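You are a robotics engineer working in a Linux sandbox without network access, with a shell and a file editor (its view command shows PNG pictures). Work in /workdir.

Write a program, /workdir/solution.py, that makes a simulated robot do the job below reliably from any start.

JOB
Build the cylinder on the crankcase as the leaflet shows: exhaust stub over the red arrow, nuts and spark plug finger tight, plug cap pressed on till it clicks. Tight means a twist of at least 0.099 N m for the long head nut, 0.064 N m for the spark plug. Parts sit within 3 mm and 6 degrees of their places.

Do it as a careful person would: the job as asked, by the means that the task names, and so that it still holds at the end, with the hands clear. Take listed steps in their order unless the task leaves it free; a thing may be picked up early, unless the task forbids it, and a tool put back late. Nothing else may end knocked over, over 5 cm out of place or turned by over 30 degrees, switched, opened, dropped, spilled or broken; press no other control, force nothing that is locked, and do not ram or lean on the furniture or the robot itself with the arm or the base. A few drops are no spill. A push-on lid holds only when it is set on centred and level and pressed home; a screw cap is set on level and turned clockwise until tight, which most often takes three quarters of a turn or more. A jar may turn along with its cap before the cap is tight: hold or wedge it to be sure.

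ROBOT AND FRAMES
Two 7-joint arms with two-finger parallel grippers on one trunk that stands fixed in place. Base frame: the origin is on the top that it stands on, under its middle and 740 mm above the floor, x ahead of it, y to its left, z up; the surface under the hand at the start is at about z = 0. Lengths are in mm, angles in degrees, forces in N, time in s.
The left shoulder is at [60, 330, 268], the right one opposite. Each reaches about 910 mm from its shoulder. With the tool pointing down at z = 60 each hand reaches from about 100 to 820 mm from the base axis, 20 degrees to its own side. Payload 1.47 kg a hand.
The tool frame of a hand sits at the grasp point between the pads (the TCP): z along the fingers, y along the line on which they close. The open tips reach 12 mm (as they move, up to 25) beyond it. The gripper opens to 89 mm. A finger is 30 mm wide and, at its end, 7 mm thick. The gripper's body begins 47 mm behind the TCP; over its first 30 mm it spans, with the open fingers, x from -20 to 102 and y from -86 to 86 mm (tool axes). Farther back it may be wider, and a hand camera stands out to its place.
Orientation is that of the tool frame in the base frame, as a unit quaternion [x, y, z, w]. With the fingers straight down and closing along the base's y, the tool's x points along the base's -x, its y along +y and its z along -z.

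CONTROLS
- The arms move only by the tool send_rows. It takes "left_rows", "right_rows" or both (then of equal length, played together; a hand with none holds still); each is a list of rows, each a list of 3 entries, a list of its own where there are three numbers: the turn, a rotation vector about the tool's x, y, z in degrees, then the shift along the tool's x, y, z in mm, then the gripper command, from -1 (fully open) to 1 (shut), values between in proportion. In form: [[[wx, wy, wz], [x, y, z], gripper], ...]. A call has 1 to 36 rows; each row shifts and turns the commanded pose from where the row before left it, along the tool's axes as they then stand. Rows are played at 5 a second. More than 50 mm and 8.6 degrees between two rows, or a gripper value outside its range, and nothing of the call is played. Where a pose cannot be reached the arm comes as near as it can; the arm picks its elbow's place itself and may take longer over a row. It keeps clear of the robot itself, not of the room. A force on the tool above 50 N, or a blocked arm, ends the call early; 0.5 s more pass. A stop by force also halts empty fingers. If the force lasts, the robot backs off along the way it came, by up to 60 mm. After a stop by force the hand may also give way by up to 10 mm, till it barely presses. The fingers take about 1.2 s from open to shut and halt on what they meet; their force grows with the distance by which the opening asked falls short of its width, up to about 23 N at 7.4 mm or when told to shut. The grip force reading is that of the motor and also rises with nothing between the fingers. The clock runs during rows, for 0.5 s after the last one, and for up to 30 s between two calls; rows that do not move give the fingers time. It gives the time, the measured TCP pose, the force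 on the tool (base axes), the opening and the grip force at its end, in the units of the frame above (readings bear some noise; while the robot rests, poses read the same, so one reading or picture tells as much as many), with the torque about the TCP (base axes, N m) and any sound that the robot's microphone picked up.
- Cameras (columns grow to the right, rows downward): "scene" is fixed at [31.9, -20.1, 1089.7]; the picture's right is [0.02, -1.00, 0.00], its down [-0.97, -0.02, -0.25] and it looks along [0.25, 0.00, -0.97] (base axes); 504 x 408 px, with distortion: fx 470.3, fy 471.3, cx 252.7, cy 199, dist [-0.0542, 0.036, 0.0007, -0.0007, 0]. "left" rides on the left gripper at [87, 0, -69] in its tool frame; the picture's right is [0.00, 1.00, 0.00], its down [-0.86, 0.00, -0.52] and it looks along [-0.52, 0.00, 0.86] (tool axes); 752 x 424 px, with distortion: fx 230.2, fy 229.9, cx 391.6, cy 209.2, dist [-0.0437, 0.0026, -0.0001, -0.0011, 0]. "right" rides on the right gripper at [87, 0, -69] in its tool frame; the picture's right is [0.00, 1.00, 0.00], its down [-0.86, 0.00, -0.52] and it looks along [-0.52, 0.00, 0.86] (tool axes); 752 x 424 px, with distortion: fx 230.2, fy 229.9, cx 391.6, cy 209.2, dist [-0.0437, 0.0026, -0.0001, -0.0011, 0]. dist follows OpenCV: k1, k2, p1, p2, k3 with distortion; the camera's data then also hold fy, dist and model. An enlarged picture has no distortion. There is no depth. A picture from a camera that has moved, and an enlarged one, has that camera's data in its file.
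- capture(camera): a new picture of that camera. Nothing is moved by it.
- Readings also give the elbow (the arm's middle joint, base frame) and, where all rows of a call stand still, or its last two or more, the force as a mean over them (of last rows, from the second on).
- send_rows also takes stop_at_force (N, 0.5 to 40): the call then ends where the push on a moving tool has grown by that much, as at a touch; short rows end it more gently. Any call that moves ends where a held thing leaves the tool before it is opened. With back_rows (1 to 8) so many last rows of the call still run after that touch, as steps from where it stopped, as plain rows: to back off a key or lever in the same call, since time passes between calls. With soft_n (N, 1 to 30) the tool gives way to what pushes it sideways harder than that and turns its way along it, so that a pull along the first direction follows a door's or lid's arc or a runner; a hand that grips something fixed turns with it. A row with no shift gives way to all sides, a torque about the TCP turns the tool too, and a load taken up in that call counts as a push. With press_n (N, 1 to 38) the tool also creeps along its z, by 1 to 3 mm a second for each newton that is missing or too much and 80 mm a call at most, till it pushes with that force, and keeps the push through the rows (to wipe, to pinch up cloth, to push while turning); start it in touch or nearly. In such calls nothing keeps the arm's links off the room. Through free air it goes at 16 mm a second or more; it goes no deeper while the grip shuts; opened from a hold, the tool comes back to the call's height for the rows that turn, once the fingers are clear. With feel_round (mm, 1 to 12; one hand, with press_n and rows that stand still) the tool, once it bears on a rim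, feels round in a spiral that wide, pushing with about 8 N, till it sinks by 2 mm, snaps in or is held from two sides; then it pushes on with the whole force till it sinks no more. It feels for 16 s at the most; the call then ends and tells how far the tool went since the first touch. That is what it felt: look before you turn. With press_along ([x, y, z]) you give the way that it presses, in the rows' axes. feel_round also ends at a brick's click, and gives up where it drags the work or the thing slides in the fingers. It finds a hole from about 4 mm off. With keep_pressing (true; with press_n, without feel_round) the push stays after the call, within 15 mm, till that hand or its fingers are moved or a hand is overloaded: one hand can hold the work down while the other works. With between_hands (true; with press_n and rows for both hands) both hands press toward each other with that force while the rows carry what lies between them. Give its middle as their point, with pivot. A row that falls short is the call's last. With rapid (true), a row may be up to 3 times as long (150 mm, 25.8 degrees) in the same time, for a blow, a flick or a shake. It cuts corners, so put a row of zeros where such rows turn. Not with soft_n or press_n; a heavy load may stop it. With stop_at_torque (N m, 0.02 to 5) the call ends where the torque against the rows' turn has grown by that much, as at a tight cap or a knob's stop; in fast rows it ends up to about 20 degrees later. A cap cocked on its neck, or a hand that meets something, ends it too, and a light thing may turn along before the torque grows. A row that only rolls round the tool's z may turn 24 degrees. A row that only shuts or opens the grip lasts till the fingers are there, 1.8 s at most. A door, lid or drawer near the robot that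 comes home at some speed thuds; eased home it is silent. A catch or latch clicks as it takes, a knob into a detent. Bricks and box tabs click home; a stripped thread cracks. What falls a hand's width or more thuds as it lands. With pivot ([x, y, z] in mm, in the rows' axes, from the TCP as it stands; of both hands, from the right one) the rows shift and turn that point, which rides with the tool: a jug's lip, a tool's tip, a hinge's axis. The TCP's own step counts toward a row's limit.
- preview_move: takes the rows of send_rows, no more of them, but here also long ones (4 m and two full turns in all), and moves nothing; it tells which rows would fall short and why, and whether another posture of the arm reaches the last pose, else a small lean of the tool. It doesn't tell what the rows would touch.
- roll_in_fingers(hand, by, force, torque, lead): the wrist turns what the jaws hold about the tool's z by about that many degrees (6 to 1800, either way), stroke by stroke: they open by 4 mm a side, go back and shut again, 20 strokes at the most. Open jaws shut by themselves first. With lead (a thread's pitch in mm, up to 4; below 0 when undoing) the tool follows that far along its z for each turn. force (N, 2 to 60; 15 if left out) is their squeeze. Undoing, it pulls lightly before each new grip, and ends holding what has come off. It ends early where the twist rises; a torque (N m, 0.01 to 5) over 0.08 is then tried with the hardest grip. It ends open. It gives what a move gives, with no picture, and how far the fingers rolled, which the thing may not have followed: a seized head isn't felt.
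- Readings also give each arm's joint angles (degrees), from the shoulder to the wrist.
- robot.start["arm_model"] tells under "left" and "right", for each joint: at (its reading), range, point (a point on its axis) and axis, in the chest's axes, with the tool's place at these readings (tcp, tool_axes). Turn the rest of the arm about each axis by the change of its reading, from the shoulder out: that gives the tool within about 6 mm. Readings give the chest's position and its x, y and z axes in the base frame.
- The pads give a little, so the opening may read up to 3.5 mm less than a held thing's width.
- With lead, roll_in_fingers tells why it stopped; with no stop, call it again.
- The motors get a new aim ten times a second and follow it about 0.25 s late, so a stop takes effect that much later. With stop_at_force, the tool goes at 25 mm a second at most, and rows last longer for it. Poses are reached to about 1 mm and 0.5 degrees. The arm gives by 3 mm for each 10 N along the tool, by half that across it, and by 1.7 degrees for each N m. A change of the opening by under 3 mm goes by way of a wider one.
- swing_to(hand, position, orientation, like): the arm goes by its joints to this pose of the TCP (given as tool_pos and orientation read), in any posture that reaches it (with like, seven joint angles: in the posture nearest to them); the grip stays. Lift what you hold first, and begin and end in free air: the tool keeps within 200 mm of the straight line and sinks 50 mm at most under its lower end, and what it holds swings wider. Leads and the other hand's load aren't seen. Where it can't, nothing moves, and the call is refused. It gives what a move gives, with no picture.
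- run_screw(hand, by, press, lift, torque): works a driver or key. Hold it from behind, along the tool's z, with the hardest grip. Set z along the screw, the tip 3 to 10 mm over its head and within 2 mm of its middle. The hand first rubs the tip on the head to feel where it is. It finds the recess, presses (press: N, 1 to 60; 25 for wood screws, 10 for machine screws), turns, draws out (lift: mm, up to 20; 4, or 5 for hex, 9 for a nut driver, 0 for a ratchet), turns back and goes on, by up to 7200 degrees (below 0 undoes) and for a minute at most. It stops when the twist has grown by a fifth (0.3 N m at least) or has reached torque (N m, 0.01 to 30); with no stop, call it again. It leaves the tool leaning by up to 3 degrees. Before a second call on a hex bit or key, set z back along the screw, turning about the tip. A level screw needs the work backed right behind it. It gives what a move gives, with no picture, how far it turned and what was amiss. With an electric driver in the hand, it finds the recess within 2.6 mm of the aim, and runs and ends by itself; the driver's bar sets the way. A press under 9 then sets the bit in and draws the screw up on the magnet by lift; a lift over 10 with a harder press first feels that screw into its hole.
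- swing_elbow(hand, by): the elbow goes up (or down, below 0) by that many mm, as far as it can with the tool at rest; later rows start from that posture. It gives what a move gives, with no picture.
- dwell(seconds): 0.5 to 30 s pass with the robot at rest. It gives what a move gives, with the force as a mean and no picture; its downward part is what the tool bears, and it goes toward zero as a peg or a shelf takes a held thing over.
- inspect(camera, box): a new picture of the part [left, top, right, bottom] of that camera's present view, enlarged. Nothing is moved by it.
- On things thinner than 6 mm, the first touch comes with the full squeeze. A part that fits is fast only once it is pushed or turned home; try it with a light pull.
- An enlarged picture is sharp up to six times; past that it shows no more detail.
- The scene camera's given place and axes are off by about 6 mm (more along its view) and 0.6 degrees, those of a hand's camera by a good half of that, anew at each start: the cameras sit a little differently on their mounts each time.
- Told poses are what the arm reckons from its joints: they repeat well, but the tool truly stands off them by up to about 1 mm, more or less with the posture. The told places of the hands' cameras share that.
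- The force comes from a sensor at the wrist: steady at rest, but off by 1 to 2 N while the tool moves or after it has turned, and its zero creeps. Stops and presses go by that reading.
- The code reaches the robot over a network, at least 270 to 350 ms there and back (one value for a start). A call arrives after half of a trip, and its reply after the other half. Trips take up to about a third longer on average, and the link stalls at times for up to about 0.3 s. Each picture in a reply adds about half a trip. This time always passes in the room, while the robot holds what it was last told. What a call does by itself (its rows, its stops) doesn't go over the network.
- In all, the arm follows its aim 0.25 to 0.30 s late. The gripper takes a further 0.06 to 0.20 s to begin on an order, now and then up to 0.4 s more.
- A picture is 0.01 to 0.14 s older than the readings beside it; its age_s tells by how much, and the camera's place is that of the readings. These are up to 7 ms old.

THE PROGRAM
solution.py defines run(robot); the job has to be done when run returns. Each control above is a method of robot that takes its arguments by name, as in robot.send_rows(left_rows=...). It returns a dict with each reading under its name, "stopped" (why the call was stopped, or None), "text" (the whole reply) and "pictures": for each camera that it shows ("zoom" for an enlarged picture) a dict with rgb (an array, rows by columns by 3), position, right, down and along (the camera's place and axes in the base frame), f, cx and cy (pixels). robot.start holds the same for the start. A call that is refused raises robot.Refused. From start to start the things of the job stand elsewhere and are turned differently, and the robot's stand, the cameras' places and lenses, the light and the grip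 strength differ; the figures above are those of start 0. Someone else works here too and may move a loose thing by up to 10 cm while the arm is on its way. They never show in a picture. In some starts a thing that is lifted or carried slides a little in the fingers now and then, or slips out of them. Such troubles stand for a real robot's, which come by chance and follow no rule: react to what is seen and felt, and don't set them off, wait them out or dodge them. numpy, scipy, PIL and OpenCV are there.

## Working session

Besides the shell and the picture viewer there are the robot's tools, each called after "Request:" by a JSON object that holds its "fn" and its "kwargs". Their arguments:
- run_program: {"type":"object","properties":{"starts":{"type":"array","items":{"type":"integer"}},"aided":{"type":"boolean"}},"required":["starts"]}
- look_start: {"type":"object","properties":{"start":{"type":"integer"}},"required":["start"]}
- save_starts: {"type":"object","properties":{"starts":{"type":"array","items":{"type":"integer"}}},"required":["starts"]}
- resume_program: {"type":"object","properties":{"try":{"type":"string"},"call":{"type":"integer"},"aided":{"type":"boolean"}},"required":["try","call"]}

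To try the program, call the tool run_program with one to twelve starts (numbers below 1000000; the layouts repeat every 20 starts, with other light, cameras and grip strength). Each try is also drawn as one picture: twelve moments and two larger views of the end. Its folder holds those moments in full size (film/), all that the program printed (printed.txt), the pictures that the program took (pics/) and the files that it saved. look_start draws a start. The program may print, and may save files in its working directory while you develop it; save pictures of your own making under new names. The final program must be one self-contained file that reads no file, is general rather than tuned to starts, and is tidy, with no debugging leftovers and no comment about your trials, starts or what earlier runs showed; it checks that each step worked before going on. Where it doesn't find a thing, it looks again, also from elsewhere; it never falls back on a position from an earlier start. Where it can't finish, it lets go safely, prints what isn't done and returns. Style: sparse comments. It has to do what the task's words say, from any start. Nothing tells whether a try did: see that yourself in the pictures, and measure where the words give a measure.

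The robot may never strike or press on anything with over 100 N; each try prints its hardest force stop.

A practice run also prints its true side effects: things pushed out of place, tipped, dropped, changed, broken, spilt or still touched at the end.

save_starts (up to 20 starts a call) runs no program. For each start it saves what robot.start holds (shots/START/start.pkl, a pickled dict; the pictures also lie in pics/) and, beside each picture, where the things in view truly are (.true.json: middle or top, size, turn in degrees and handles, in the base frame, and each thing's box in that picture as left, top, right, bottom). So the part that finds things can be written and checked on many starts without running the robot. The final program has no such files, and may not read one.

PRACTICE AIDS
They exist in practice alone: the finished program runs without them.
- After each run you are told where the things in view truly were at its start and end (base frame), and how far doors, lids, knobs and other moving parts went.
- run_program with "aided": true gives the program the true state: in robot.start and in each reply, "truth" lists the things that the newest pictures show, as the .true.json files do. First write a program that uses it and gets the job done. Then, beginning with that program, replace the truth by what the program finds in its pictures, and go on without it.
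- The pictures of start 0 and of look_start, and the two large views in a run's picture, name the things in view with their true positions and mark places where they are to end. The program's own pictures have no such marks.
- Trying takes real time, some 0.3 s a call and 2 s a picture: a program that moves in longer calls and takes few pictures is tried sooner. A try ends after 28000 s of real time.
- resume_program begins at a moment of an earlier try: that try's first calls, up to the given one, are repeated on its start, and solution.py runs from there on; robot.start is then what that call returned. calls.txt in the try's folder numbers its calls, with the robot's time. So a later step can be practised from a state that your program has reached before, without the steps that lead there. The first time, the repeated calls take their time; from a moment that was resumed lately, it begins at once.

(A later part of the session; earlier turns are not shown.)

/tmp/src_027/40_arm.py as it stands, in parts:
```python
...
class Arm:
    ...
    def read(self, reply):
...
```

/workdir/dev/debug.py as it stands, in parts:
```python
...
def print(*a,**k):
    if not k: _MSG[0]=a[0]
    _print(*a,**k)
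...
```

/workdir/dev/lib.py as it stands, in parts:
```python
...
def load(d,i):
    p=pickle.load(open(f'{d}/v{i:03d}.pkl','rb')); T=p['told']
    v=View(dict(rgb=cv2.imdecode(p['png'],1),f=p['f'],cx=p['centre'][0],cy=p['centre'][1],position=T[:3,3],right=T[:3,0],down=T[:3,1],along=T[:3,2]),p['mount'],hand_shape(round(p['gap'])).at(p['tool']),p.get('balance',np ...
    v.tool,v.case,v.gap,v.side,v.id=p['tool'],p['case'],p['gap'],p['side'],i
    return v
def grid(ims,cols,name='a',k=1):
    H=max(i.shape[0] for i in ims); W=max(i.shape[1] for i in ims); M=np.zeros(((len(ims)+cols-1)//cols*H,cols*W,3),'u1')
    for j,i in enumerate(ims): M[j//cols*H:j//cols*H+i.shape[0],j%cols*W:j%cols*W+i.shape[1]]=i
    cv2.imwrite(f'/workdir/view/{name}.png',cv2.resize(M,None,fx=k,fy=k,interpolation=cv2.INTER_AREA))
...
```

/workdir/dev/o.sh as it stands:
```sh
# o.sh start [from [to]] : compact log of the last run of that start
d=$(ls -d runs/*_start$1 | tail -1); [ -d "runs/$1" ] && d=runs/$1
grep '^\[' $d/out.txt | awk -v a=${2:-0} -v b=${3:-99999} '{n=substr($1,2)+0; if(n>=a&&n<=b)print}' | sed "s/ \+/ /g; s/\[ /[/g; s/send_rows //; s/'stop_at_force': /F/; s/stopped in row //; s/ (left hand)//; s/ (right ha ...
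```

```bash
cd /workdir && grep -h PROBE runs/027_*/out.txt | cut -c1-200; grep -H ' end ' runs/027_*/out.txt; tail -3 /tmp/r_drop.txt /tmp/r_move.txt | cut -c1-300
```

```text
[264 662s] PROBE nut stopped 0.5 -0.04 -0.03 [(176.0, -164.0)] [(176.0, -164.0)]
[324 814s] PROBE nut stopped 0.9 -0.11 -0.03 [(176.0, 90.0)] [(176.0, 90.0)]
[434 1253s] PROBE nut stopped 0.9 -0.04 -0.01 [(176.0, -95.0)] [(176.0, -95.0)]
[465 1380s] PROBE spark plug stopped 0.5 -0.03 -0.06 [(173.0, -58.0)] [(173.0, -59.0)]
[232 614s] PROBE nut stopped 0.4 -0.04 -0.07 [(176.0, 138.0)] [(176.0, 138.0)]
[343 1060s] PROBE nut stopped 0.3 -0.04 -0.04 [(176.0, 68.0)] [(176.0, 68.0)]
[377 1218s] PROBE spark plug stopped 0.3 -0.11 -0.06 [(173.0, -106.0)] [(173.0, -106.0)]
[270 690s] PROBE nut stopped 0.4 0.0 -0.06 [(176.0, 180.0)] [(176.0, 180.0)]
[385 1153s] PROBE nut stopped 0.7 0.0 -0.05 [(176.0, -141.0)] [(176.0, -141.0)]
[439 1368s] PROBE spark plug stopped 0.4 -0.02 -0.08 [(173.0, 47.0)] [(173.0, 47.0)]
[319 841s] PROBE nut stopped 0.4 -0.04 -0.1 [(176.0, -118.0)] [(176.0, -118.0)]
[433 1290s] PROBE nut stopped 0.4 -0.04 -0.06 [(176.0, 146.0)] [(176.0, 146.0)]
[501 1582s] PROBE spark plug stopped 0.5 -0.07 -0.09 [(173.0, 47.0)] [(173.0, 46.0)]
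[237 579s] PROBE nut stopped 0.9 -0.03 -0.04 [(176.0, 17.0)] [(176.0, 17.0)]
[263 711s] PROBE nut stopped 0.2 -0.02 -0.04 [(176.0, 43.0)] [(176.0, 42.0)]
[394 1220s] PROBE nut stopped 0.3 -0.04 -0.03 [(176.0, 144.0)] [(176.0, 144.0)]
[435 1385s] PROBE spark plug stopped 0.3 -0.02 -0.01 [(173.0, -16.0)] [(173.0, -16.0)]
[235 614s] PROBE nut stopped 0.3 -0.03 -0.05 [(176.0, -2.0)] [(176.0, -2.0)]
[347 1067s] PROBE nut stopped 0.7 -0.01 -0.05 [(176.0, 55.0)] [(176.0, 55.0)]
[378 1214s] PROBE spark plug stopped 0.4 -0.01 -0.08 [(173.0, 32.0)] [(173.0, 31.0)]
[248 639s] PROBE nut stopped 0.6 -0.02 -0.04 [(176.0, -107.0)] [(176.0, -107.0)]
[351 1109s] PROBE nut stopped 0.4 0.07 -0.05 [(176.0, -171.0)] [(176.0, -171.0)]
[387 1258s] PROBE spark plug stopped 1.2 0.07 0.0 [(173.0, -157.0)] [(173.0, -157.0)]
[288 834s] PROBE nut stopped 1.1 -0.05 -0.03 [(176.0, 177.0)] [(176.0, 177.0)]
[384 1305s] PROBE nut stopped 0.3 0.0 -0.05 [(176.0, 53.0)] [(176.0, 53.0)]
[415 1451s] PROBE spark plug stopped 0.3 -0.05 0.0 [(173.0, -1.0)] [(173.0, -1.0)]
[370 944s] PROBE nut stopped 0.6 -0.02 -0.04 [(176.0, -27.0)] [(176.0, -27.0)]
[474 1397s] PROBE nut stopped 0.3 0.0 -0.02 [(176.0, -28.0)] [(176.0, -28.0)]
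[549 1663s] PROBE spark plug stopped 0.4 0.0 -0.09 [(173.0, 160.0)] [(173.0, 160.0)]
[267 715s] PROBE nut stopped 0.4 0.09 -0.05 [(176.0, -118.0)] [(176.0, -118.0)]
[377 1390s] PROBE nut stopped 0.6 0.07 -0.04 [(176.0, 83.0)] [(176.0, 83.0)]
[404 1556s] PROBE spark plug stopped 0.3 0.02 -0.02 [(173.0, -150.0)] [(173.0, -150.0)]
runs/027_start220/out.txt:[533 1564s]   > preview_move {} ['left hand would fall short: row 10, 11 (row 10: joint 4 at its end (1 is at the shoulder); short by 21.0 mm and 0.0 degrees; another posture of the arm reaches the last pose)'] None None None
runs/027_start220/out.txt:[585 1753s]   > preview_move {} ['left hand would fall short: row 10, 11 (row 10: joint 4 at its end (1 is at the shoulder); short by 20.0 mm and 0.0 degrees; another posture of the arm reaches the last pose)'] None None None
runs/027_start220/out.txt:[647 1915s]   > preview_move {} ['left hand would fall short: row 10, 11 (row 10: joint 4 at its end (1 is at the shoulder); short by 29.0 mm and 0.0 degrees; another posture of the arm reaches the last pose)'] None None None
runs/027_start220/out.txt:[842 2436s]   > preview_move {} ['left hand would fall short: row 10, 11 (row 10: joint 4 at its end (1 is at the shoulder); short by 21.0 mm and 0.0 degrees; another posture of the arm reaches the last pose)'] None None None
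runs/027_start220/out.txt:[858 2485s] end real 5254
runs/027_start221/out.txt:[482 1418s] end real 4075
runs/027_start223/out.txt:[400 1281s] end real 3862
runs/027_start227/out.txt:[456 1408s] end real 4080
runs/027_start228/out.txt:[519 1626s] end real 4670
runs/027_start229/out.txt:[286 760s]   > send_rows {} ['right hand out of reach, approached as far as the arm can: row 1 (row 1: joint 3, 5 at its end (1 is at the shoulder); short by 6.0 mm and 9.0 degrees)'] [441.7, -69.5, 171.2] [0.0, -0.5, -0.1] 14.8
runs/027_start229/out.txt:[287 762s]   > send_rows {} ['right hand out of reach, approached as far as the arm can: row 2 (row 2: joint 3, 5 at its end (1 is at the shoulder); short by 19.0 mm and 0.0 degrees)'] [439.9, -70.0, 208.3] [-0.2, -0.4, -0.4] 14.8
runs/027_start229/out.txt:[293 772s]   > send_rows {} ['right hand out of reach, approached as far as the arm can: row 4 (row 4: joint 5, 6 at its end (1 is at the shoulder); short by 3.0 mm and 2.0 degrees)'] [421.2, -1.2, 139.6] [0.4, -0.6, -0.6] 14.8
runs/027_start229/out.txt:[294 773s]   > send_rows {} ['right hand out of reach, approached as far as the arm can: row 1 (row 1: joint 5, 6 at its end (1 is at the shoulder); short by 18.0 mm and 0.0 degrees)'] [420.2, -2.2, 149.7] [0.4, 0.0, -0.6] 14.8
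runs/027_start229/out.txt:[296 775s]   > send_rows {} ['right hand out of reach, approached as far as the arm can: row 3 (row 3: joint 5, 6 at its end (1 is at the shoulder); short by 13.0 mm and 6.0 degrees)'] [419.8, -2.6, 148.4] [0.4, -0.3, -0.9] 14.8
runs/027_start229/out.txt:[297 776s]   > send_rows {} ['right hand out of reach, approached as far as the arm can: row 1 (row 1: joint 5, 6 at its end (1 is at the shoulder); short by 18.0 mm and 0.0 degrees)'] [419.7, -3.5, 158.1] [0.4, -0.3, -0.7] 14.8
runs/027_start229/out.txt:[299 778s]   > send_rows {} ['right hand out of reach, approached as far as the arm can: row 3 (row 3: joint 5, 6 at its end (1 is at the shoulder); short by 16.0 mm and 6.0 degrees)'] [418.3, -3.6, 157.4] [0.6, -0.7, -0.9] 14.8
runs/027_start229/out.txt:[300 779s]   > send_rows {} ['right hand out of reach, approached as far as the arm can: row 1 (row 1: joint 5, 6 at its end (1 is at the shoulder); short by 17.0 mm and 0.0 degrees)'] [417.8, -4.4, 167.4] [0.1, -0.2, -0.3] 14.8
runs/027_start229/out.txt:[302 781s]   > send_rows {} ['right hand out of reach, approached as far as the arm can: row 3 (row 3: joint 5, 6 at its end (1 is at the shoulder); short by 18.0 mm and 6.0 degrees)'] [417.0, -5.2, 165.9] [0.4, -0.3, -0.6] 14.8
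runs/027_start229/out.txt:[303 782s]   > send_rows {} ['right hand out of reach, approached as far as the arm can: row 1 (row 1: joint 5, 6 at its end (1 is at the shoulder); short by 20.0 mm and 0.0 degrees)'] [416.2, -6.5, 174.8] [0.4, -0.3, -0.8] 14.8
runs/027_start229/out.txt:[305 784s]   > send_rows {} ['right hand out of reach, approached as far as the arm can: row 3 (row 3: joint 5, 6 at its end (1 is at the shoulder); short by 20.0 mm and 6.0 degrees)'] [416.2, -6.5, 173.6] [0.6, -0.2, -0.5] 14.8
runs/027_start229/out.txt:[306 786s]   > send_rows {} ['right hand out of reach, approached as far as the arm can: row 1 (row 1: joint 5, 6 at its end (1 is at the shoulder); short by 19.0 mm and 0.0 degrees)'] [415.4, -7.9, 181.3] [0.7, -0.5, -0.8] 14.8
runs/027_start229/out.txt:[308 788s]   > send_rows {} ['right hand out of reach, approached as far as the arm can: row 3 (row 3: joint 5, 6 at its end (1 is at the shoulder); short by 22.0 mm and 6.0 degrees)'] [414.6, -8.2, 180.2] [0.5, -0.2, -0.7] 14.8
runs/027_start229/out.txt:[309 789s]   > send_rows {} ['right hand out of reach, approached as far as the arm can: row 1 (row 1: joint 5, 6 at its end (1 is at the shoulder); short by 18.0 mm and 0.0 degrees)'] [414.3, -9.6, 188.9] [0.3, -0.6, -0.8] 14.8
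runs/027_start229/out.txt:[311 791s]   > send_rows {} ['right hand out of reach, approached as far as the arm can: row 3 (row 3: joint 5, 6 at its end (1 is at the shoulder); short by 13.0 mm and 6.0 degrees)'] [413.4, -9.8, 187.6] [0.7, -0.3, -0.8] 14.8
runs/027_start229/out.txt:[312 792s]   > send_rows {} ['right hand out of reach, approached as far as the arm can: row 1 (row 1: joint 5, 6 at its end (1 is at the shoulder); short by 18.0 mm and 0.0 degrees)'] [413.4, -10.7, 195.9] [0.6, -0.4, -0.7] 14.8
runs/027_start229/out.txt:[314 794s]   > send_rows {} ['right hand out of reach, approached as far as the arm can: row 3 (row 3: joint 5, 6 at its end (1 is at the shoulder); short by 14.0 mm and 6.0 degrees)'] [412.5, -11.2, 194.6] [0.6, -0.4, -0.6] 14.8
runs/027_start229/out.txt:[315 795s]   > send_rows {} ['right hand out of reach, approached as far as the arm can: row 1 (row 1: joint 5, 6 at its end (1 is at the shoulder); short by 20.0 mm and 0.0 degrees)'] [411.3, -12.7, 204.1] [0.4, -0.2, -0.5] 14.8
runs/027_start229/out.txt:[317 797s]   > send_rows {} ['right hand out of reach, approached as far as the arm can: row 3 (row 3: joint 5, 6 at its end (1 is at the shoulder); short by 16.0 mm and 6.0 degrees)'] [411.2, -12.5, 202.6] [0.6, -0.5, -0.6] 14.8
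runs/027_start229/out.txt:[318 798s]   > send_rows {} ['right hand out of reach, approached as far as the arm can: row 1 (row 1: joint 5, 6 at its end (1 is at the shoulder); short by 19.0 mm and 0.0 degrees)'] [410.6, -14.0, 210.5] [0.6, -0.3, -0.7] 14.8
runs/027_start229/out.txt:[320 800s]   > send_rows {} ['right hand out of reach, approached as far as the arm can: row 3 (row 3: joint 5, 6 at its end (1 is at the shoulder); short by 18.0 mm and 6.0 degrees)'] [409.8, -14.2, 209.6] [0.7, -0.6, -1.1] 14.8
runs/027_start229/out.txt:[321 801s]   > send_rows {} ['right hand out of reach, approached as far as the arm can: row 1 (row 1: joint 5, 6 at its end (1 is at the shoulder); short by 18.0 mm and 0.0 degrees)'] [409.1, -15.5, 217.3] [0.5, -0.5, -0.6] 14.8
runs/027_start229/out.txt:[323 803s]   > send_rows {} ['right hand out of reach, approached as far as the arm can: row 3 (row 3: joint 5, 6 at its end (1 is at the shoulder); short by 20.0 mm and 6.0 degrees)'] [408.5, -15.8, 216.1] [0.5, -0.1, -0.6] 14.8
runs/027_start229/out.txt:[324 804s]   > send_rows {} ['right hand out of reach, approached as far as the arm can: row 1 (row 1: joint 5, 6 at its end (1 is at the shoulder); short by 19.0 mm and 0.0 degrees)'] [408.2, -16.9, 221.4] [0.6, -0.3, -0.7] 14.8
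runs/027_start229/out.txt:[326 806s]   > send_rows {} ['right hand out of reach, approached as far as the arm can: row 3 (row 3: joint 5, 6 at its end (1 is at the shoulder); short by 21.0 mm and 6.0 degrees)'] [408.1, -17.1, 220.2] [0.6, -0.3, -0.7] 14.8
runs/027_start229/out.txt:[327 808s]   > send_rows {} ['right hand out of reach, approached as far as the arm can: row 1 (row 1: joint 5, 6 at its end (1 is at the shoulder); short by 21.0 mm and 0.0 degrees)'] [407.4, -18.4, 228.6] [0.5, -0.1, -1.1] 14.8
runs/027_start229/out.txt:[328 808s] end real 2291
runs/027_start231/out.txt:[457 1429s] end real 4287
runs/027_start233/out.txt:[446 1393s] end real 4076
runs/027_start235/out.txt:[408 1310s] end real 3932
runs/027_start236/out.txt:[463 1578s] end real 4672
runs/027_start237/out.txt:[569 1707s] end real 4289
runs/027_start239/out.txt:[423 1601s] end real 4520tail: option used in invalid context -- 3
```

```bash
cd /workdir && W=220 sh dev/o.sh 235 | awk '/== washer/{c++} c>=3' | head -70
```

```text
[178 425s] == washer real 828
[178 425s] plan left fit 25.39 [258.7 -200.4 38. ] y-0 open 28 -> [329.4 69.7 185. ] y30
[183 443s] plan left fit 11.39 [258.7 -200.4 38. ] y-0 open 28 -> [329.4 69.7 185. ] y30
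[185 450s] rec washer v48 [258.7 -200.4 17.8] 1.0 [260.4 -199.4 17. ] T[-0.4 -0.6 0.2] y0 t0
[185 450s] plan left fit 10.04 [260.4 -199.4 38. ] y-0 open 28 -> [329.4 69.7 185. ] y30
[189 461s] grasped 16.0 [-0.2 0. 0.2] [47.8 27.5 24.7 102.5 -13.9 53. 78.5]
[191 465s] hold v49 [93. 93.] [-0.9 0.6 0. ] [-0. -0. 0.] 16.0 T[-0.2 0.1 0.5] y30 t1
[193 470s] > {F2.5} [8: touch] [330.0 70.0 196.2] [-0.5 -0.1 0.2] 16.0
[194 473s] > {press_n: 3 press_along: [0.0057983238626710685 0.00153502679301323 0.9999820114047697] feel_round: 3} [the left tool went since the first touch: [-0.5 0.3 -5.6] 4: it sank and bears again or is held from tw
[194 473s] lowered [28.3 28.5 168. ] y30 t0.3 [28.9 -16.2 14.3 139.8 5. 56. 69.5]
[197 476s] check v50 True 0.75 [-0.3 -0.2 0. ] T[-0.4 -0.7 0.2] y32 t0
[197 476s] == washer real 936
[198 476s] plan left fit 16.98 [258.8 -255.4 38. ] y0 open 28 -> [271.1 11.9 185. ] y15
[200 482s] rec washer v51 [258.8 -255.4 17.8] 1.0 [260.4 -254.4 17. ] T[-0.4 -0.6 0.2] y0 t0
[201 482s] plan left fit 16.8 [260.4 -254.4 38. ] y0 open 28 -> [271.1 11.9 185. ] y15
[205 494s] grasped 16.0 [-0.2 0. 0.4] [52.6 37.6 24.2 86.9 -16.9 59.2 80.9]
[207 498s] hold v52 [92. 93.] [-1.1 0.5 -0. ] [-0. -0. -0.] 16.0 T[-0.2 -0.4 0.5] y15 t1
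[209 502s] > {F2.5} [7: touch] [272.2 12.6 197.0] [-0.5 0.1 0.3] 16.0
[210 506s] > {press_n: 3 press_along: [-0.0017321004618267863 -0.002236129695522341 0.9999959997679866] feel_round: 3} [the left tool went since the first touch: [-0.1 0.0 -7.2] 4: it sank and bears again or is held from
[210 506s] lowered [-29.3 -29.6 167.9] y15 t0.2 [35.5 -15.2 20. 138.5 6.1 55.8 65.8]
[213 509s] check v53 True 0.78 [-0. -0.4 0. ] T[-0.1 -0.9 0.2] y17 t0
[213 509s] == nut real 1027
[215 509s] plan left fit 8.02 [161.9 59.6 30.9] y-102 open 27 -> [271.4 69.9 196.5] y-75
[217 516s] rec nut v54 [161.9 59.6 10. ] 0.73 [163.2 58.6 0. ] y15 t0.0 T[-0.2 -0.6 -0. ] y-105 t0
[218 516s] plan left fit 5.95 [163.2 58.6 30.9] y-105 open 27 -> [271.4 69.9 196.5] y-75
[223 528s] grasped 13.2 [0.4 0. -0. ] [64.2 -24.8 5.6 161.6 3.1 43.3 -37.2]
[225 531s] hold v55 [81. 79.] [-0.4 0.6 0. ] [-0. -0. -0.7] 13.2 T[-0.6 -1.1 0.4] y-76 t0
[227 536s] > {F4} [8: touch] [271.5 70.1 205.6] [-2.0 0.1 -0.6] 13.2
[228 541s] > {press_n: 3 press_along: [0.0015773091666082852 -0.0012310217480508822 0.9999979983386211] feel_round: 3} [the left tool went since the first touch: [-1.5 0.6 -2.4] 4: it sank and bears again or is held from
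[228 541s] lowered [-30.3 29.2 172.7] y45 t0.5 [52.2 -25.6 -1.1 145.8 -0.6 59.3 -24.3]
[242 622s] > roll_in_fingers {} [fingers rolled: 190.0 strokes: 3 stopped: the twist at the wrist rose to the torque asked for] [271.9 69.4 197.9] [-0.3 2.1 -0.1] 21.2
[243 633s] > roll_in_fingers {} [fingers rolled: 1.0 strokes: 2 stopped: the twist at the wrist rose to the torque asked for] [272.2 69.4 197.7] [-0.2 2.0 -0.1] 21.2
[246 637s] > {stop_at_torque: 0.105} [3: the torque grew by the amount asked] [272.2 69.4 197.7] [0.1 0.4 0.4] 13.2
[248 639s] PROBE nut stopped 0.6 -0.02 -0.04 [(176.0 -107.0)] [(176.0 -107.0)]
[250 641s] check v58 True 0.68 [0.5 0.2 0. ] y43 t0.0 T[-0.4 -0.9 0.4] y-17 t0
[250 641s] == nut real 1662
[250 641s] plan left fit 3.03 [447.2 90.7 40.9] y-103 open 27 -> [329.1 11.7 196.5] y-75
[252 646s] rec nut v59 [447.2 90.7 20. ] 0.81 [448.3 91.1 10. ] y19 t0.0 T[-0.3 -1.1 -0. ] y-160 t0
[252 646s] plan left fit 1.15 [448.3 91.1 40.9] y-101 open 27 -> [329.1 11.7 196.5] y-75
[256 656s] grasped 12.8 [-0.2 0. 0.2] [83.8 11. -53.1 129.2 12.4 44.7 -78.7]
[258 660s] hold v60 [65. 75. 75. 75. 40.] [-0.4 0.6 0. ] [-0. -0. -1.5] 12.8 T[-0.2 -2.4 2.1] y-135 t0
[260 665s] > {F4} [8: touch] [329.4 10.4 206.0] [0.2 0.1 0.4] 12.8
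[261 674s] > {press_n: 3 press_along: [-0.0003297932196512788 0.0028082392340002824 0.9999960025064287] feel_round: 3} [the left tool went since the first touch: [-0.5 2.7 -3.6] 4: it sank and bears again or is held from
[261 674s] lowered [27.9 -26.8 171.3] y45 t0.4 [90.2 -10.7 -38.8 130.2 -7.9 58.9 -20.6]
[275 753s] > roll_in_fingers {} [fingers rolled: 171.0 strokes: 3 stopped: the twist at the wrist rose to the torque asked for] [328.5 11.6 198.0] [0.2 1.4 -0.1] 21.2
[276 765s] > roll_in_fingers {} [fingers rolled: 1.0 strokes: 2 stopped: the twist at the wrist rose to the torque asked for] [328.5 11.7 197.8] [-0.1 1.6 0.0] 21.2
[278 766s] check v61 True 0.76 [0.7 0.5 0. ] y15 t0.0 T[-0.1 -0.7 0.4] y-46 t0
[278 766s] == nut real 2195
[278 766s] plan left fit 10.47 [464.5 -184. 40.9] y-149 open 27 -> [329.4 69.7 196.5] y-60
[280 773s] rec nut v62 [464.5 -184. 20. ] 0.82 [466.9 -182.6 10. ] y30 t0.0 T[-0.9 -1.4 -0. ] y30 t0
[282 776s] rec nut v63 [466.9 -182.6 20. ] 0.8 [466.2 -183. 10. ] y30 t0.0 T[-0.2 -1. -0. ] y30 t0
[282 776s] tri [466.5 -182.8 10. ] y30 t0.0 T[-0.5 -1.2 0. ] y30 t0
[282 776s] plan left fit 9.92 [466.5 -182.8 40.9] y-150 open 27 -> [329.4 69.7 196.5] y-60
[287 789s] grasped 12.8 [0. 0. -0.2] [72.1 47.6 -31.9 72.8 25.3 66.7 -111.3]
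[289 793s] hold v64 [87. 86.] [-0.1 0.5 -0. ] [0. 0. 1.9] 12.8 T[-0.6 -0.6 0.4] y119 t0
[291 798s] > {F4} [8: touch] [329.8 69.7 206.4] [-0.7 0.3 0.7] 12.8
[292 805s] > {press_n: 3 press_along: [0.00021589442762489112 0.00446581621587044 0.9999900048876101] feel_round: 3} [the left tool went since the first touch: [-1.2 0.8 -2.5] 4: it sank and bears again or is held from t
[292 805s] lowered [28.1 29.5 172.9] y120 t0.3 [88.3 -22.7 -40.9 138. -17.1 60.5 -0.5]
[306 916s] > roll_in_fingers {} [fingers rolled: 607.0 strokes: 6 stopped: the twist at the wrist rose to the torque asked for] [329.5 69.5 196.6] [-0.1 -0.5 0.1] 21.2
[307 928s] > roll_in_fingers {} [fingers rolled: 1.0 strokes: 2 stopped: the twist at the wrist rose to the torque asked for] [329.6 69.3 196.4] [-0.2 -0.4 -0.1] 21.2
[309 930s] check v65 True 0.74 [0.6 -0.4 -0. ] y-3 t0.0 T[-0.4 0.3 -1.6] y117 t0
[309 930s] == nut real 2740
[309 930s] plan right fit 21.94 [333.1 -267.1 40.9] y-40 open 27 -> [270.4 11. 196.5] y30
[314 947s] plan right fit 7.94 [333.1 -267.1 40.9] y-40 open 27 -> [270.4 11. 196.5] y30
[316 952s] rec nut v66 [333.1 -267.1 20. ] 0.85 [333.4 -267.1 10. ] y17 t0.0 T[0.6 0.1 0. ] y136 t0
[316 952s] plan right fit 7.12 [333.4 -267.1 40.9] y-43 open 27 -> [270.4 11. 196.5] y30
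[320 964s] grasped 13.2 [-0.2 0. 0.2] [8.2 -27.8 5.2 163.5 3.3 44.2 53.9]
[322 968s] hold v67 [82. 86.] [1.4 -0.3 -0. ] [-0. 0. -1.7] 12.8 T[0.6 0.5 -0.5] y-150 t0
[324 973s] > {F4} [8: touch] [270.6 11.1 205.8] [1.7 1.3 -0.3] 12.8
[325 991s] > {press_n: 3 press_along: [-0.0038780126885853755 -0.0009845109611888569 0.9999919958458439] feel_round: 3} [the right tool went since the first touch: [0.3 0.5 0.1]] [270.9 11.7 204.3] [1.6 4.8 0.5] 12.8
```

```bash
cd /workdir && W=240 sh dev/o.sh 229 280 | head -50
```

```text
[280 746s] > swing_elbow {} [right hand out of reach approached as far as the arm can: row 1 by 33 [-120.5 -15.0 175.2 153.9 59.7 -42.7 -11.6]] [453.0 -112.4 115.3] [-1.8 1.6 2.0] 28.3
[284 756s] grasped 15.1 [-0. 0. 0.4] [-86.5 -18.3 140.1 156.1 53.4 -34.9 -0.8]
[286 760s] > {} [right hand out of reach approached as far as the arm can: row 1 (row 1: joint 3 5 at its end (1 is at the shoulder); short by 6.0 mm and 9.0 degrees)] [441.7 -69.5 171.2] [0.0 -0.5 -0.1] 14.8
[286 760s] SHORT [433. -41. 168.9] y-61 t152.0 az78 at [441.7 -69.5 171.2] y-10 t149.5 az31 [-134.2 -5.1 169.9 120. 176.5 -24.7 -135. ] ["right joints allow a turn about the tools z of: [300.0 -40.0]"]
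[287 762s] > {} [right hand out of reach approached as far as the arm can: row 2 (row 2: joint 3 5 at its end (1 is at the shoulder); short by 19.0 mm and 0.0 degrees)] [439.9 -70.0 208.3] [-0.2 -0.4 -0.4] 14.8
[287 762s] SHORT [441.7 -69.5 340. ] y-10 t149.5 az31 at [439.9 -70. 208.3] y-10 t149.6 az32 [-133.1 -2.3 169.1 116.9 176.3 -30.6 -135.1] ["right joints allow a turn about the tools z of: [300.0 -40.0]"]
[288 762s] REFUSED swing_to it found no way there; nothing moved
[288 762s] RECOVER it found no way there; nothing moved; trying again [439.9 -70. 208.3] y-10 t149.6 az32 14.8 [-133.1 -2.3 169.1 116.9 176.3 -30.6 -135.1]
[290 766s] > swing_elbow {} [right hand out of reach approached as far as the arm can: row 1 by 73 [-120.0 -34.2 166.0 83.5 165.6 -63.5 -128.7]] [430.9 -29.0 168.5] [0.2 -0.4 -0.7] 14.8
[292 770s] > swing_elbow {} [right hand out of reach approached as far as the arm can: row 1 by 104 [-111.7 -45.9 151.0 72.1 176.3 -71.9 -35.9]] [428.0 -18.9 157.6] [0.1 -0.6 -0.8] 14.8
[293 772s] > {} [right hand out of reach approached as far as the arm can: row 4 (row 4: joint 5 6 at its end (1 is at the shoulder); short by 3.0 mm and 2.0 degrees)] [421.2 -1.2 139.6] [0.4 -0.6 -0.6] 14.8
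[293 772s] SHORT [412.6 23.4 117.1] y-87 t130.0 az-87 at [421.2 -1.2 139.6] y-95 t145.1 az-76 [-117.9 -67.9 153.5 40.1 175.7 -94.7 -40.3] ["right joints allow a turn about the tools z of: [210.0 -140.0]"]
[294 773s] > {} [right hand out of reach approached as far as the arm can: row 1 (row 1: joint 5 6 at its end (1 is at the shoulder); short by 18.0 mm and 0.0 degrees)] [420.2 -2.2 149.7] [0.4 0.0 -0.6] 14.8
[294 773s] SHORT [421.2 -1.2 340. ] y-95 t145.1 az-76 at [420.2 -2.2 149.7] y-95 t145.1 az-76 [-117.7 -66.7 153.3 40.8 175.5 -95.2 -40.8] ["right joints allow a turn about the tools z of: [210.0 -140.0]"]
[295 773s] REFUSED swing_to it found no way there; nothing moved
[295 773s] RECOVER it found no way there; nothing moved; trying again [420.2 -2.2 149.7] y-95 t145.1 az-76 14.8 [-117.7 -66.7 153.3 40.8 175.5 -95.2 -40.8]
[296 775s] > {} [right hand out of reach approached as far as the arm can: row 3 (row 3: joint 5 6 at its end (1 is at the shoulder); short by 13.0 mm and 6.0 degrees)] [419.8 -2.6 148.4] [0.4 -0.3 -0.9] 14.8
[296 775s] SHORT [415.3 14.9 128. ] y-93 t135.2 az-84 at [419.8 -2.6 148.4] y-95 t145.1 az-76 [-117.5 -66.4 153.3 41.6 175.5 -94.7 -40.6] ["right joints allow a turn about the tools z of: [210.0 -140.0]"]
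[297 776s] > {} [right hand out of reach approached as far as the arm can: row 1 (row 1: joint 5 6 at its end (1 is at the shoulder); short by 18.0 mm and 0.0 degrees)] [419.7 -3.5 158.1] [0.4 -0.3 -0.7] 14.8
[297 776s] SHORT [419.8 -2.6 340. ] y-95 t145.1 az-76 at [419.7 -3.5 158.1] y-95 t145.1 az-75 [-117.3 -65.1 153.1 42.2 175.1 -95. -41.4] ["right joints allow a turn about the tools z of: [210.0 -140.0]"]
[298 776s] REFUSED swing_to it found no way there; nothing moved
[298 776s] RECOVER it found no way there; nothing moved; trying again [419.7 -3.5 158.1] y-95 t145.1 az-75 14.8 [-117.3 -65.1 153.1 42.2 175.1 -95. -41.4]
[299 778s] > {} [right hand out of reach approached as far as the arm can: row 3 (row 3: joint 5 6 at its end (1 is at the shoulder); short by 16.0 mm and 6.0 degrees)] [418.3 -3.6 157.4] [0.6 -0.7 -0.9] 14.8
[299 778s] SHORT [415.2 14.4 130.8] y-92 t135.2 az-84 at [418.3 -3.6 157.4] y-95 t144.5 az-75 [-116.9 -65.3 153. 42.4 174.9 -95. -41.2] ["right joints allow a turn about the tools z of: [210.0 -140.0]"]
[300 779s] > {} [right hand out of reach approached as far as the arm can: row 1 (row 1: joint 5 6 at its end (1 is at the shoulder); short by 17.0 mm and 0.0 degrees)] [417.8 -4.4 167.4] [0.1 -0.2 -0.3] 14.8
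[300 779s] SHORT [418.3 -3.6 340. ] y-95 t144.5 az-75 at [417.8 -4.4 167.4] y-95 t145.1 az-75 [-116.6 -63.6 152.8 43.7 174.8 -94.9 -41.5] ["right joints allow a turn about the tools z of: [210.0 -140.0]"]
[301 779s] REFUSED swing_to it found no way there; nothing moved
[301 779s] RECOVER it found no way there; nothing moved; trying again [417.8 -4.4 167.4] y-95 t145.1 az-75 14.8 [-116.6 -63.6 152.8 43.7 174.8 -94.9 -41.5]
[302 781s] > {} [right hand out of reach approached as far as the arm can: row 3 (row 3: joint 5 6 at its end (1 is at the shoulder); short by 18.0 mm and 6.0 degrees)] [417.0 -5.2 165.9] [0.4 -0.3 -0.6] 14.8
[302 781s] SHORT [414.6 14.1 133.9] y-93 t135.2 az-84 at [417. -5.2 165.9] y-95 t144.9 az-75 [-116.4 -63.4 152.7 44.5 174.8 -94.6 -41.4] ["right joints allow a turn about the tools z of: [210.0 -140.0]"]
[303 782s] > {} [right hand out of reach approached as far as the arm can: row 1 (row 1: joint 5 6 at its end (1 is at the shoulder); short by 20.0 mm and 0.0 degrees)] [416.2 -6.5 174.8] [0.4 -0.3 -0.8] 14.8
[303 782s] SHORT [417. -5.2 340. ] y-95 t144.9 az-75 at [416.2 -6.5 174.8] y-95 t144.9 az-75 [-116.2 -62.3 152.5 45. 174.5 -95. -41.9] ["right joints allow a turn about the tools z of: [210.0 -140.0]"]
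[304 782s] REFUSED swing_to it found no way there; nothing moved
[304 782s] RECOVER it found no way there; nothing moved; trying again [416.2 -6.5 174.8] y-95 t144.9 az-75 14.8 [-116.2 -62.3 152.5 45. 174.5 -95. -41.9]
[305 784s] > {} [right hand out of reach approached as far as the arm can: row 3 (row 3: joint 5 6 at its end (1 is at the shoulder); short by 20.0 mm and 6.0 degrees)] [416.2 -6.5 173.6] [0.6 -0.2 -0.5] 14.8
[305 784s] SHORT [414. 13.4 136.3] y-93 t135.2 az-84 at [416.2 -6.5 173.6] y-95 t144.9 az-75 [-116.2 -62.3 152.6 45.1 174.6 -94.9 -41.8] ["right joints allow a turn about the tools z of: [210.0 -140.0]"]
[306 786s] > {} [right hand out of reach approached as far as the arm can: row 1 (row 1: joint 5 6 at its end (1 is at the shoulder); short by 19.0 mm and 0.0 degrees)] [415.4 -7.9 181.3] [0.7 -0.5 -0.8] 14.8
[306 786s] SHORT [416.2 -6.5 340. ] y-95 t144.9 az-75 at [415.4 -7.9 181.3] y-95 t144.9 az-75 [-115.8 -61. 152.4 46.2 174.2 -94.9 -42.4] ["right joints allow a turn about the tools z of: [210.0 -140.0]"]
[307 786s] REFUSED swing_to it found no way there; nothing moved
[307 786s] RECOVER it found no way there; nothing moved; trying again [415.4 -7.9 181.3] y-95 t144.9 az-75 14.8 [-115.8 -61. 152.4 46.2 174.2 -94.9 -42.4]
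[308 788s] > {} [right hand out of reach approached as far as the arm can: row 3 (row 3: joint 5 6 at its end (1 is at the shoulder); short by 22.0 mm and 6.0 degrees)] [414.6 -8.2 180.2] [0.5 -0.2 -0.7] 14.8
[308 788s] SHORT [413.8 12.9 138.5] y-92 t135.2 az-84 at [414.6 -8.2 180.2] y-95 t144.4 az-74 [-115.5 -61.2 152.2 46.4 174. -94.9 -42.2] ["right joints allow a turn about the tools z of: [210.0 -140.0]"]
[309 789s] > {} [right hand out of reach approached as far as the arm can: row 1 (row 1: joint 5 6 at its end (1 is at the shoulder); short by 18.0 mm and 0.0 degrees)] [414.3 -9.6 188.9] [0.3 -0.6 -0.8] 14.8
[309 789s] SHORT [414.6 -8.2 340. ] y-95 t144.4 az-74 at [414.3 -9.6 188.9] y-95 t144.8 az-74 [-115.3 -59.6 152. 47.6 173.9 -94.6 -42.5] ["right joints allow a turn about the tools z of: [210.0 -130.0]"]
[310 789s] REFUSED swing_to it found no way there; nothing moved
[310 789s] RECOVER it found no way there; nothing moved; trying again [414.3 -9.6 188.9] y-95 t144.8 az-74 14.8 [-115.3 -59.6 152. 47.6 173.9 -94.6 -42.5]
[311 791s] > {} [right hand out of reach approached as far as the arm can: row 3 (row 3: joint 5 6 at its end (1 is at the shoulder); short by 13.0 mm and 6.0 degrees)] [413.4 -9.8 187.6] [0.7 -0.3 -0.8] 14.8
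[311 791s] SHORT [413.5 12.3 175.7] y-92 t135.2 az-83 at [413.4 -9.8 187.6] y-95 t144.3 az-74 [-114.9 -59.8 151.8 47.8 173.7 -94.6 -42.3] ["right joints allow a turn about the tools z of: [210.0 -130.0]"]
[312 792s] > {} [right hand out of reach approached as far as the arm can: row 1 (row 1: joint 5 6 at its end (1 is at the shoulder); short by 18.0 mm and 0.0 degrees)] [413.4 -10.7 195.9] [0.6 -0.4 -0.7] 14.8
[312 792s] SHORT [413.4 -9.8 340. ] y-95 t144.3 az-74 at [413.4 -10.7 195.9] y-95 t144.3 az-74 [-115.1 -59.3 151.7 47.3 173.5 -95.5 -42.8] ["right joints allow a turn about the tools z of: [210.0 -130.0]"]
```

```bash
cd /workdir && cat dev/lib.py | head -40; python3 - <<'EOF'
import pickle,glob
for i in range(49,66):
    d=pickle.load(open(f'runs/027_start235/v{i:03d}.pkl','rb'))
    print(i,d['call'],[(t['centre'],t['tilt']) for t in d['truth'] if 'washer' in t['name'] and t['centre'][0]>300 and t['centre'][1]>40])
EOF
```

```text
import glob, pickle, sys, json, time
for f in sorted(glob.glob('/workdir/src/*.py')): exec(compile(open(f).read(),f,'exec'))
np.set_printoptions(precision=2,suppress=True,linewidth=170)
def overlay(view,items,name=None,k=1,flip=False):
    im=cv2.resize(view.rgb.astype('u1')[:,:,::-1],None,fx=k,fy=k,interpolation=cv2.INTER_CUBIC).copy()
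    for shape,T in items:
        pts,px,al,ac,_=view.outline(shape,T)
        if len(px)==0: continue
        off,fo=view.edge_offsets(px,al,ac,4)
        for p,o,f in zip(px,off,fo):
            cv2.circle(im,tuple(int(v) for v in ((p+.5)*k-.5)*16),12,(0,255,0) if f and abs(o)<1.3 else (255,0,255),-1,cv2.LINE_AA,4)
    if flip: im=im[::-1,::-1]
    if name: cv2.imwrite(f'/workdir/view/{name}.png',im)
    return im
def ps(T): return f'{T[:3,3]} yaw {heading(T[:3,0]):.1f} tilt {tilt_of(T):.1f}'
def last(start=None):
    return sorted(glob.glob('/workdir/runs/*' if start is None else f'/workdir/runs/*_start{start}'))[-1]
def load(d,i):
    p=pickle.load(open(f'{d}/v{i:03d}.pkl','rb')); T=p['told']
    v=View(dict(rgb=cv2.imdecode(p['png'],1),f=p['f'],cx=p['centre'][0],cy=p['centre'][1],position=T[:3,3],right=T[:3,0],down=T[:3,1],along=T[:3,2]),p['mount'],hand_shape(round(p['gap'])).at(p['tool']),p.get('balance',np.ones(3)))
    v.tool,v.case,v.gap,v.side,v.id=p['tool'],p['case'],p['gap'],p['side'],i
    return v
def grid(ims,cols,name='a',k=1):
    H=max(i.shape[0] for i in ims); W=max(i.shape[1] for i in ims); M=np.zeros(((len(ims)+cols-1)//cols*H,cols*W,3),'u1')
    for j,i in enumerate(ims): M[j//cols*H:j//cols*H+i.shape[0],j%cols*W:j%cols*W+i.shape[1]]=i
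    cv2.imwrite(f'/workdir/view/{name}.png',cv2.resize(M,None,fx=k,fy=k,interpolation=cv2.INTER_AREA))
def meta(d,i): return pickle.load(open(f'{d}/v{i:03d}.pkl','rb'))
def ids(d): return [int(f[-7:-4]) for f in sorted(glob.glob(d+'/v???.pkl'))]
KN={'barrel':barrel,'copper':head_gasket,'green base':base_gasket,'cylinder head':head,'washer':washer,'dowel':dowel,'nut':nut,'cap':cap,'spark':plug}
def kind_of(t): return next((k for n,k in KN.items() if n in t['name']),None)
def true_case(tr):
    g=[t for t in tr if 'green base' in t['name']][0]['centre']; return pose([g[0]+17,g[1]-305,0])
def crop(v,items,c,r,size=300):
    p=v.project(np.asarray(c,float)); h=r*v.scale(np.asarray(c,float)); k=size/(2*h); M=np.array([[k,0,size/2-k*p[0]],[0,k,size/2-k*p[1]]])
    im=cv2.warpAffine(v.rgb.astype('u1')[:,:,::-1],M,(size,size),flags=cv2.INTER_CUBIC)
    for shape,T in items:
        pts,px,al,ac,_=v.outline(shape,T)
        if len(px)==0: continue
        off,fo=v.edge_offsets(px,al,ac,4)
        for q,o,f in zip(px*k+M[:,2],off,fo):
49 191 [([328.0, 70.0, 197.0], 1)]
50 197 [([329.0, 69.0, 165.0], 0)]
51 200 [([329.0, 69.0, 165.0], 0)]
52 207 [([329.0, 69.0, 165.0], 0)]
53 213 [([329.0, 69.0, 165.0], 0)]
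54 217 [([329.0, 69.0, 165.0], 0)]
55 225 [([329.0, 69.0, 165.0], 0)]
56 244 [([338.0, 61.0, 160.0], 66)]
57 248 [([338.0, 61.0, 160.0], 66)]
58 250 [([338.0, 61.0, 160.0], 66)]
59 252 [([338.0, 61.0, 160.0], 66)]
60 258 [([338.0, 61.0, 160.0], 66)]
61 278 [([338.0, 60.0, 160.0], 66)]
62 280 [([338.0, 60.0, 160.0], 66)]
63 282 [([338.0, 60.0, 160.0], 66)]
64 289 [([338.0, 60.0, 160.0], 66)]
65 309 [([338.0, 60.0, 159.0], 65)]
```

```bash
cd /workdir && W=260 sh dev/o.sh 229 266 284 | head -30; for f in /tmp/r_drop.txt /tmp/r_move.txt; do tail -n 4 $f | cut -c1-200; done
```

```text
[269 711s] > roll_in_fingers {} [fingers rolled: 139.0 strokes: 3 stopped: the twist at the wrist rose to the torque asked for] [327.9 11.2 197.1] [-1.2 1.2 1.6] 21.1
[270 723s] > roll_in_fingers {} [fingers rolled: 1.0 strokes: 2 stopped: the twist at the wrist rose to the torque asked for] [327.9 11.2 196.9] [-1.0 1.4 1.5] 21.1
[272 725s] check v65 True 0.69 [-0.9 -0. 0. ] y31 t0.0 T[0.5 -0.8 0.4] y-29 t0
[272 725s] == nut real 2162
[272 725s] plan right stand 25.77 [485.9 -109.6 28.9] y4 t130.0 az4 open 28.8 -> [424.4 -8.5 41.9] y-60 t139.8 az120
[275 736s] > swing_elbow {} [right hand out of reach approached as far as the arm can: row 1 by 128 [-73.3 -22.1 126.1 158.1 45.9 -31.2 8.3]] [451.3 -111.6 115.0] [-1.7 1.4 1.9] 28.3
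[276 736s] rec nut v66 [498.4 -108.8 6.9] 0.74 [490.1 -110.2 4.4] y94 t89.8 az4 T[0.9 -0.6 2.6] y4 t90
[278 740s] rec nut v67 [500.1 -109.4 4.4] 0.8 [490.8 -109.3 1.2] y95 t88.2 az3 T[0.2 -1.3 5.5] y4 t90
[278 740s] tri [489.8 -110.5 6.5] y93 t90.0 az3 T[1.3 -0.1 0.5] y4 t90
[278 740s] plan right stand 24.73 [487.2 -110.6 28.5] y3 t130.0 az3 open 28.8 -> [420.4 -10.2 41.5] y-71 t140.0 az109
[280 746s] > swing_elbow {} [right hand out of reach approached as far as the arm can: row 1 by 33 [-120.5 -15.0 175.2 153.9 59.7 -42.7 -11.6]] [453.0 -112.4 115.3] [-1.8 1.6 2.0] 28.3
[284 756s] grasped 15.1 [-0. 0. 0.4] [-86.5 -18.3 140.1 156.1 53.4 -34.9 -0.8]
22 15 washer [381.   3.  11.] [ 81. -37.]  no hand can get at the
drop 1 of 60
move 0 of 60
```

```bash
cd /workdir && ls runs/027_start235 | grep -v '^v\|^state' | head; ls runs/027_start235/film | head -20; sed -n '222,246p' runs/027_start235/calls.txt | cut -c1-200; python3 - <<'EOF'
exec(open('dev/lib.py').read())
d='runs/027_start235'
grid([load(d,i).rgb.astype('u1')[:,:,::-1] for i in (50,53,56,58,61,65)],3,'a',0.7)
EOF
```

```text
calls.txt
film
film.png
out.txt
pics
printed.txt
solution.py
00_0s.png
01_37s.png
02_75s.png
03_134s.png
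04_198s.png
05_284s.png
06_440s.png
07_622s.png
08_814s.png
09_968s.png
10_1153s.png
11_1310s.png
222 525.6 s send_rows
223 527.7 s send_rows
224 530.8 s send_rows
225 531.1 s inspect
226 533.0 s send_rows
227 535.7 s send_rows
228 541.2 s send_rows
229 544.0 s send_rows
230 549.2 s send_rows
231 552.7 s send_rows
232 558.2 s send_rows
233 561.7 s send_rows
234 567.0 s send_rows
235 570.5 s send_rows
236 576.1 s send_rows
237 579.6 s send_rows
238 585.0 s send_rows
239 588.5 s send_rows
240 593.8 s send_rows
241 597.2 s send_rows
242 621.7 s roll_in_fingers
243 633.3 s roll_in_fingers
244 633.7 s inspect
245 635.6 s send_rows
246 637.0 s send_rows
```

View /workdir/view/a.png

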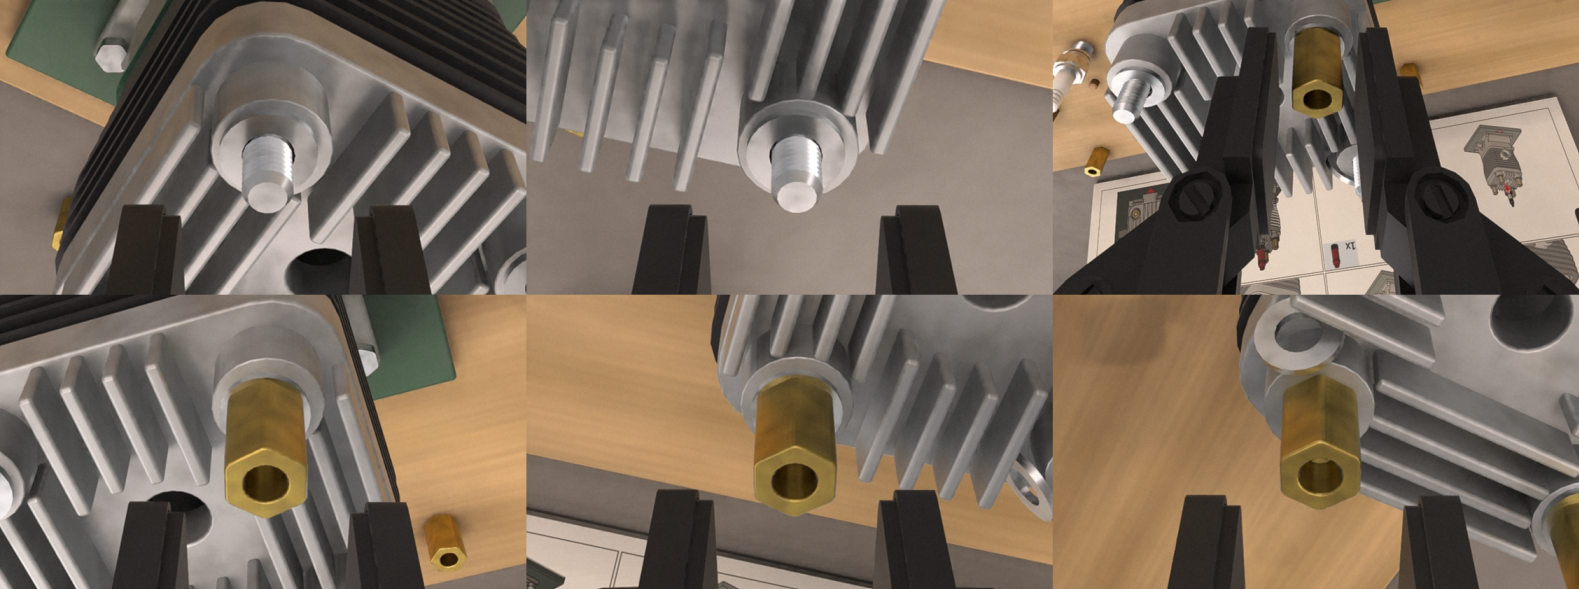

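```bash
cd /workdir && python3 -c "
import cv2
a=cv2.imread('runs/027_start235/film/07_622s.png'); print(a.shape)
"; cat dev/xbase.py | head -60; ls dev
```

```text
(400, 640, 3)
_IDS={0: [233, 173], 1: [201, 124], 2: [237, 174], 3: [201, 249], 4: [248, 275], 5: [204, 182], 6: [203, 192], 7: [251, 217], 8: [199, 182], 9: [275, 210], 10: [273, 180], 11: [196, 221], 12: [122, 131], 13: [205, 228], 14: [346, 145], 15: [218, 214], 16: [123, 155], 17: [172, 201], 18: [202, 205], 19: [205, 111]}
def layout_of(robot):
    c=[t for t in robot.start["truth"] if "cylinder head" in t["name"]][0]["centre"][:2]
    return min(_IDS,key=lambda n:norm(np.subtract(_IDS[n],c)))
_KN={'barrel':barrel,'copper':head_gasket,'green base':base_gasket,'cylinder head':head,'washer':washer,'dowel':dowel,'nut':nut,'cap':cap,'spark':plug}
def quick(robot,side=0):
    job=Job(robot); arm,other=job.arms[side],job.arms[1-side]
    job.n=layout_of(robot)
    right=job.arms[1]; left=job.arms[0]
    right.swing(right.beside)
    if side==0: right.swing(right.behind)
    else: left.swing(left.beside); left.swing(left.behind)
    arm.swing(arm.lookout); job.active=arm
    arm.send([arm.row()]); wide=arm.picture(); arm.balance=wide.balance=white_balance(wide.rgb)
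    job.gauge_camera(arm,job.find_crankcase(arm,wide)); job.scene=Scene(arm.case)
    job.scene.leaflet=LEAFLET.at(find_leaflet([wide],arm.case)).plain()
    for t in robot.start['truth']:
        k=next((k for n,k in _KN.items() if n in t['name']),None)
        if k:
            T=k.centred(spin(Z,t['yaw']+90),t['centre'])
            job.scene.parts.append(Part(k,T@pose(8*X*(k is barrel))))
    job.arms=[arm,arm]
    return job,arm
all.sh
barrels.pkl
base0.py
build.py
debug.py
drift.py
dry.py
e1.py
e10.py
e2.py
e3.py
e4.py
e5.py
e6.py
e7.py
e8.py
e9.py
ed.py
exp.py
lib.py
limit.py
m.py
mkscene.py
mo0.pkl
mo1.pkl
mock.py
mont.py
mounts.pkl
o.sh
only_survey.py
probe.pkl
probe.py
rnd.py
scan.py
scene0.pkl
scene1.pkl
scene11.pkl
scene12.pkl
scene13.pkl
scene14.pkl
scene16.pkl
scene17.pkl
scene19.pkl
scene2.pkl
scene3.pkl
scene4.pkl
scene6.pkl
scene7.pkl
scene8.pkl
scene9.pkl
state4.py
t1.py
t10.py
t2.py
t3.py
t4.py
t5.py
t6.py
t7.py
t8.py
t9.py
top.py
truth.py
v.py
x8.sh
xbase.py
```

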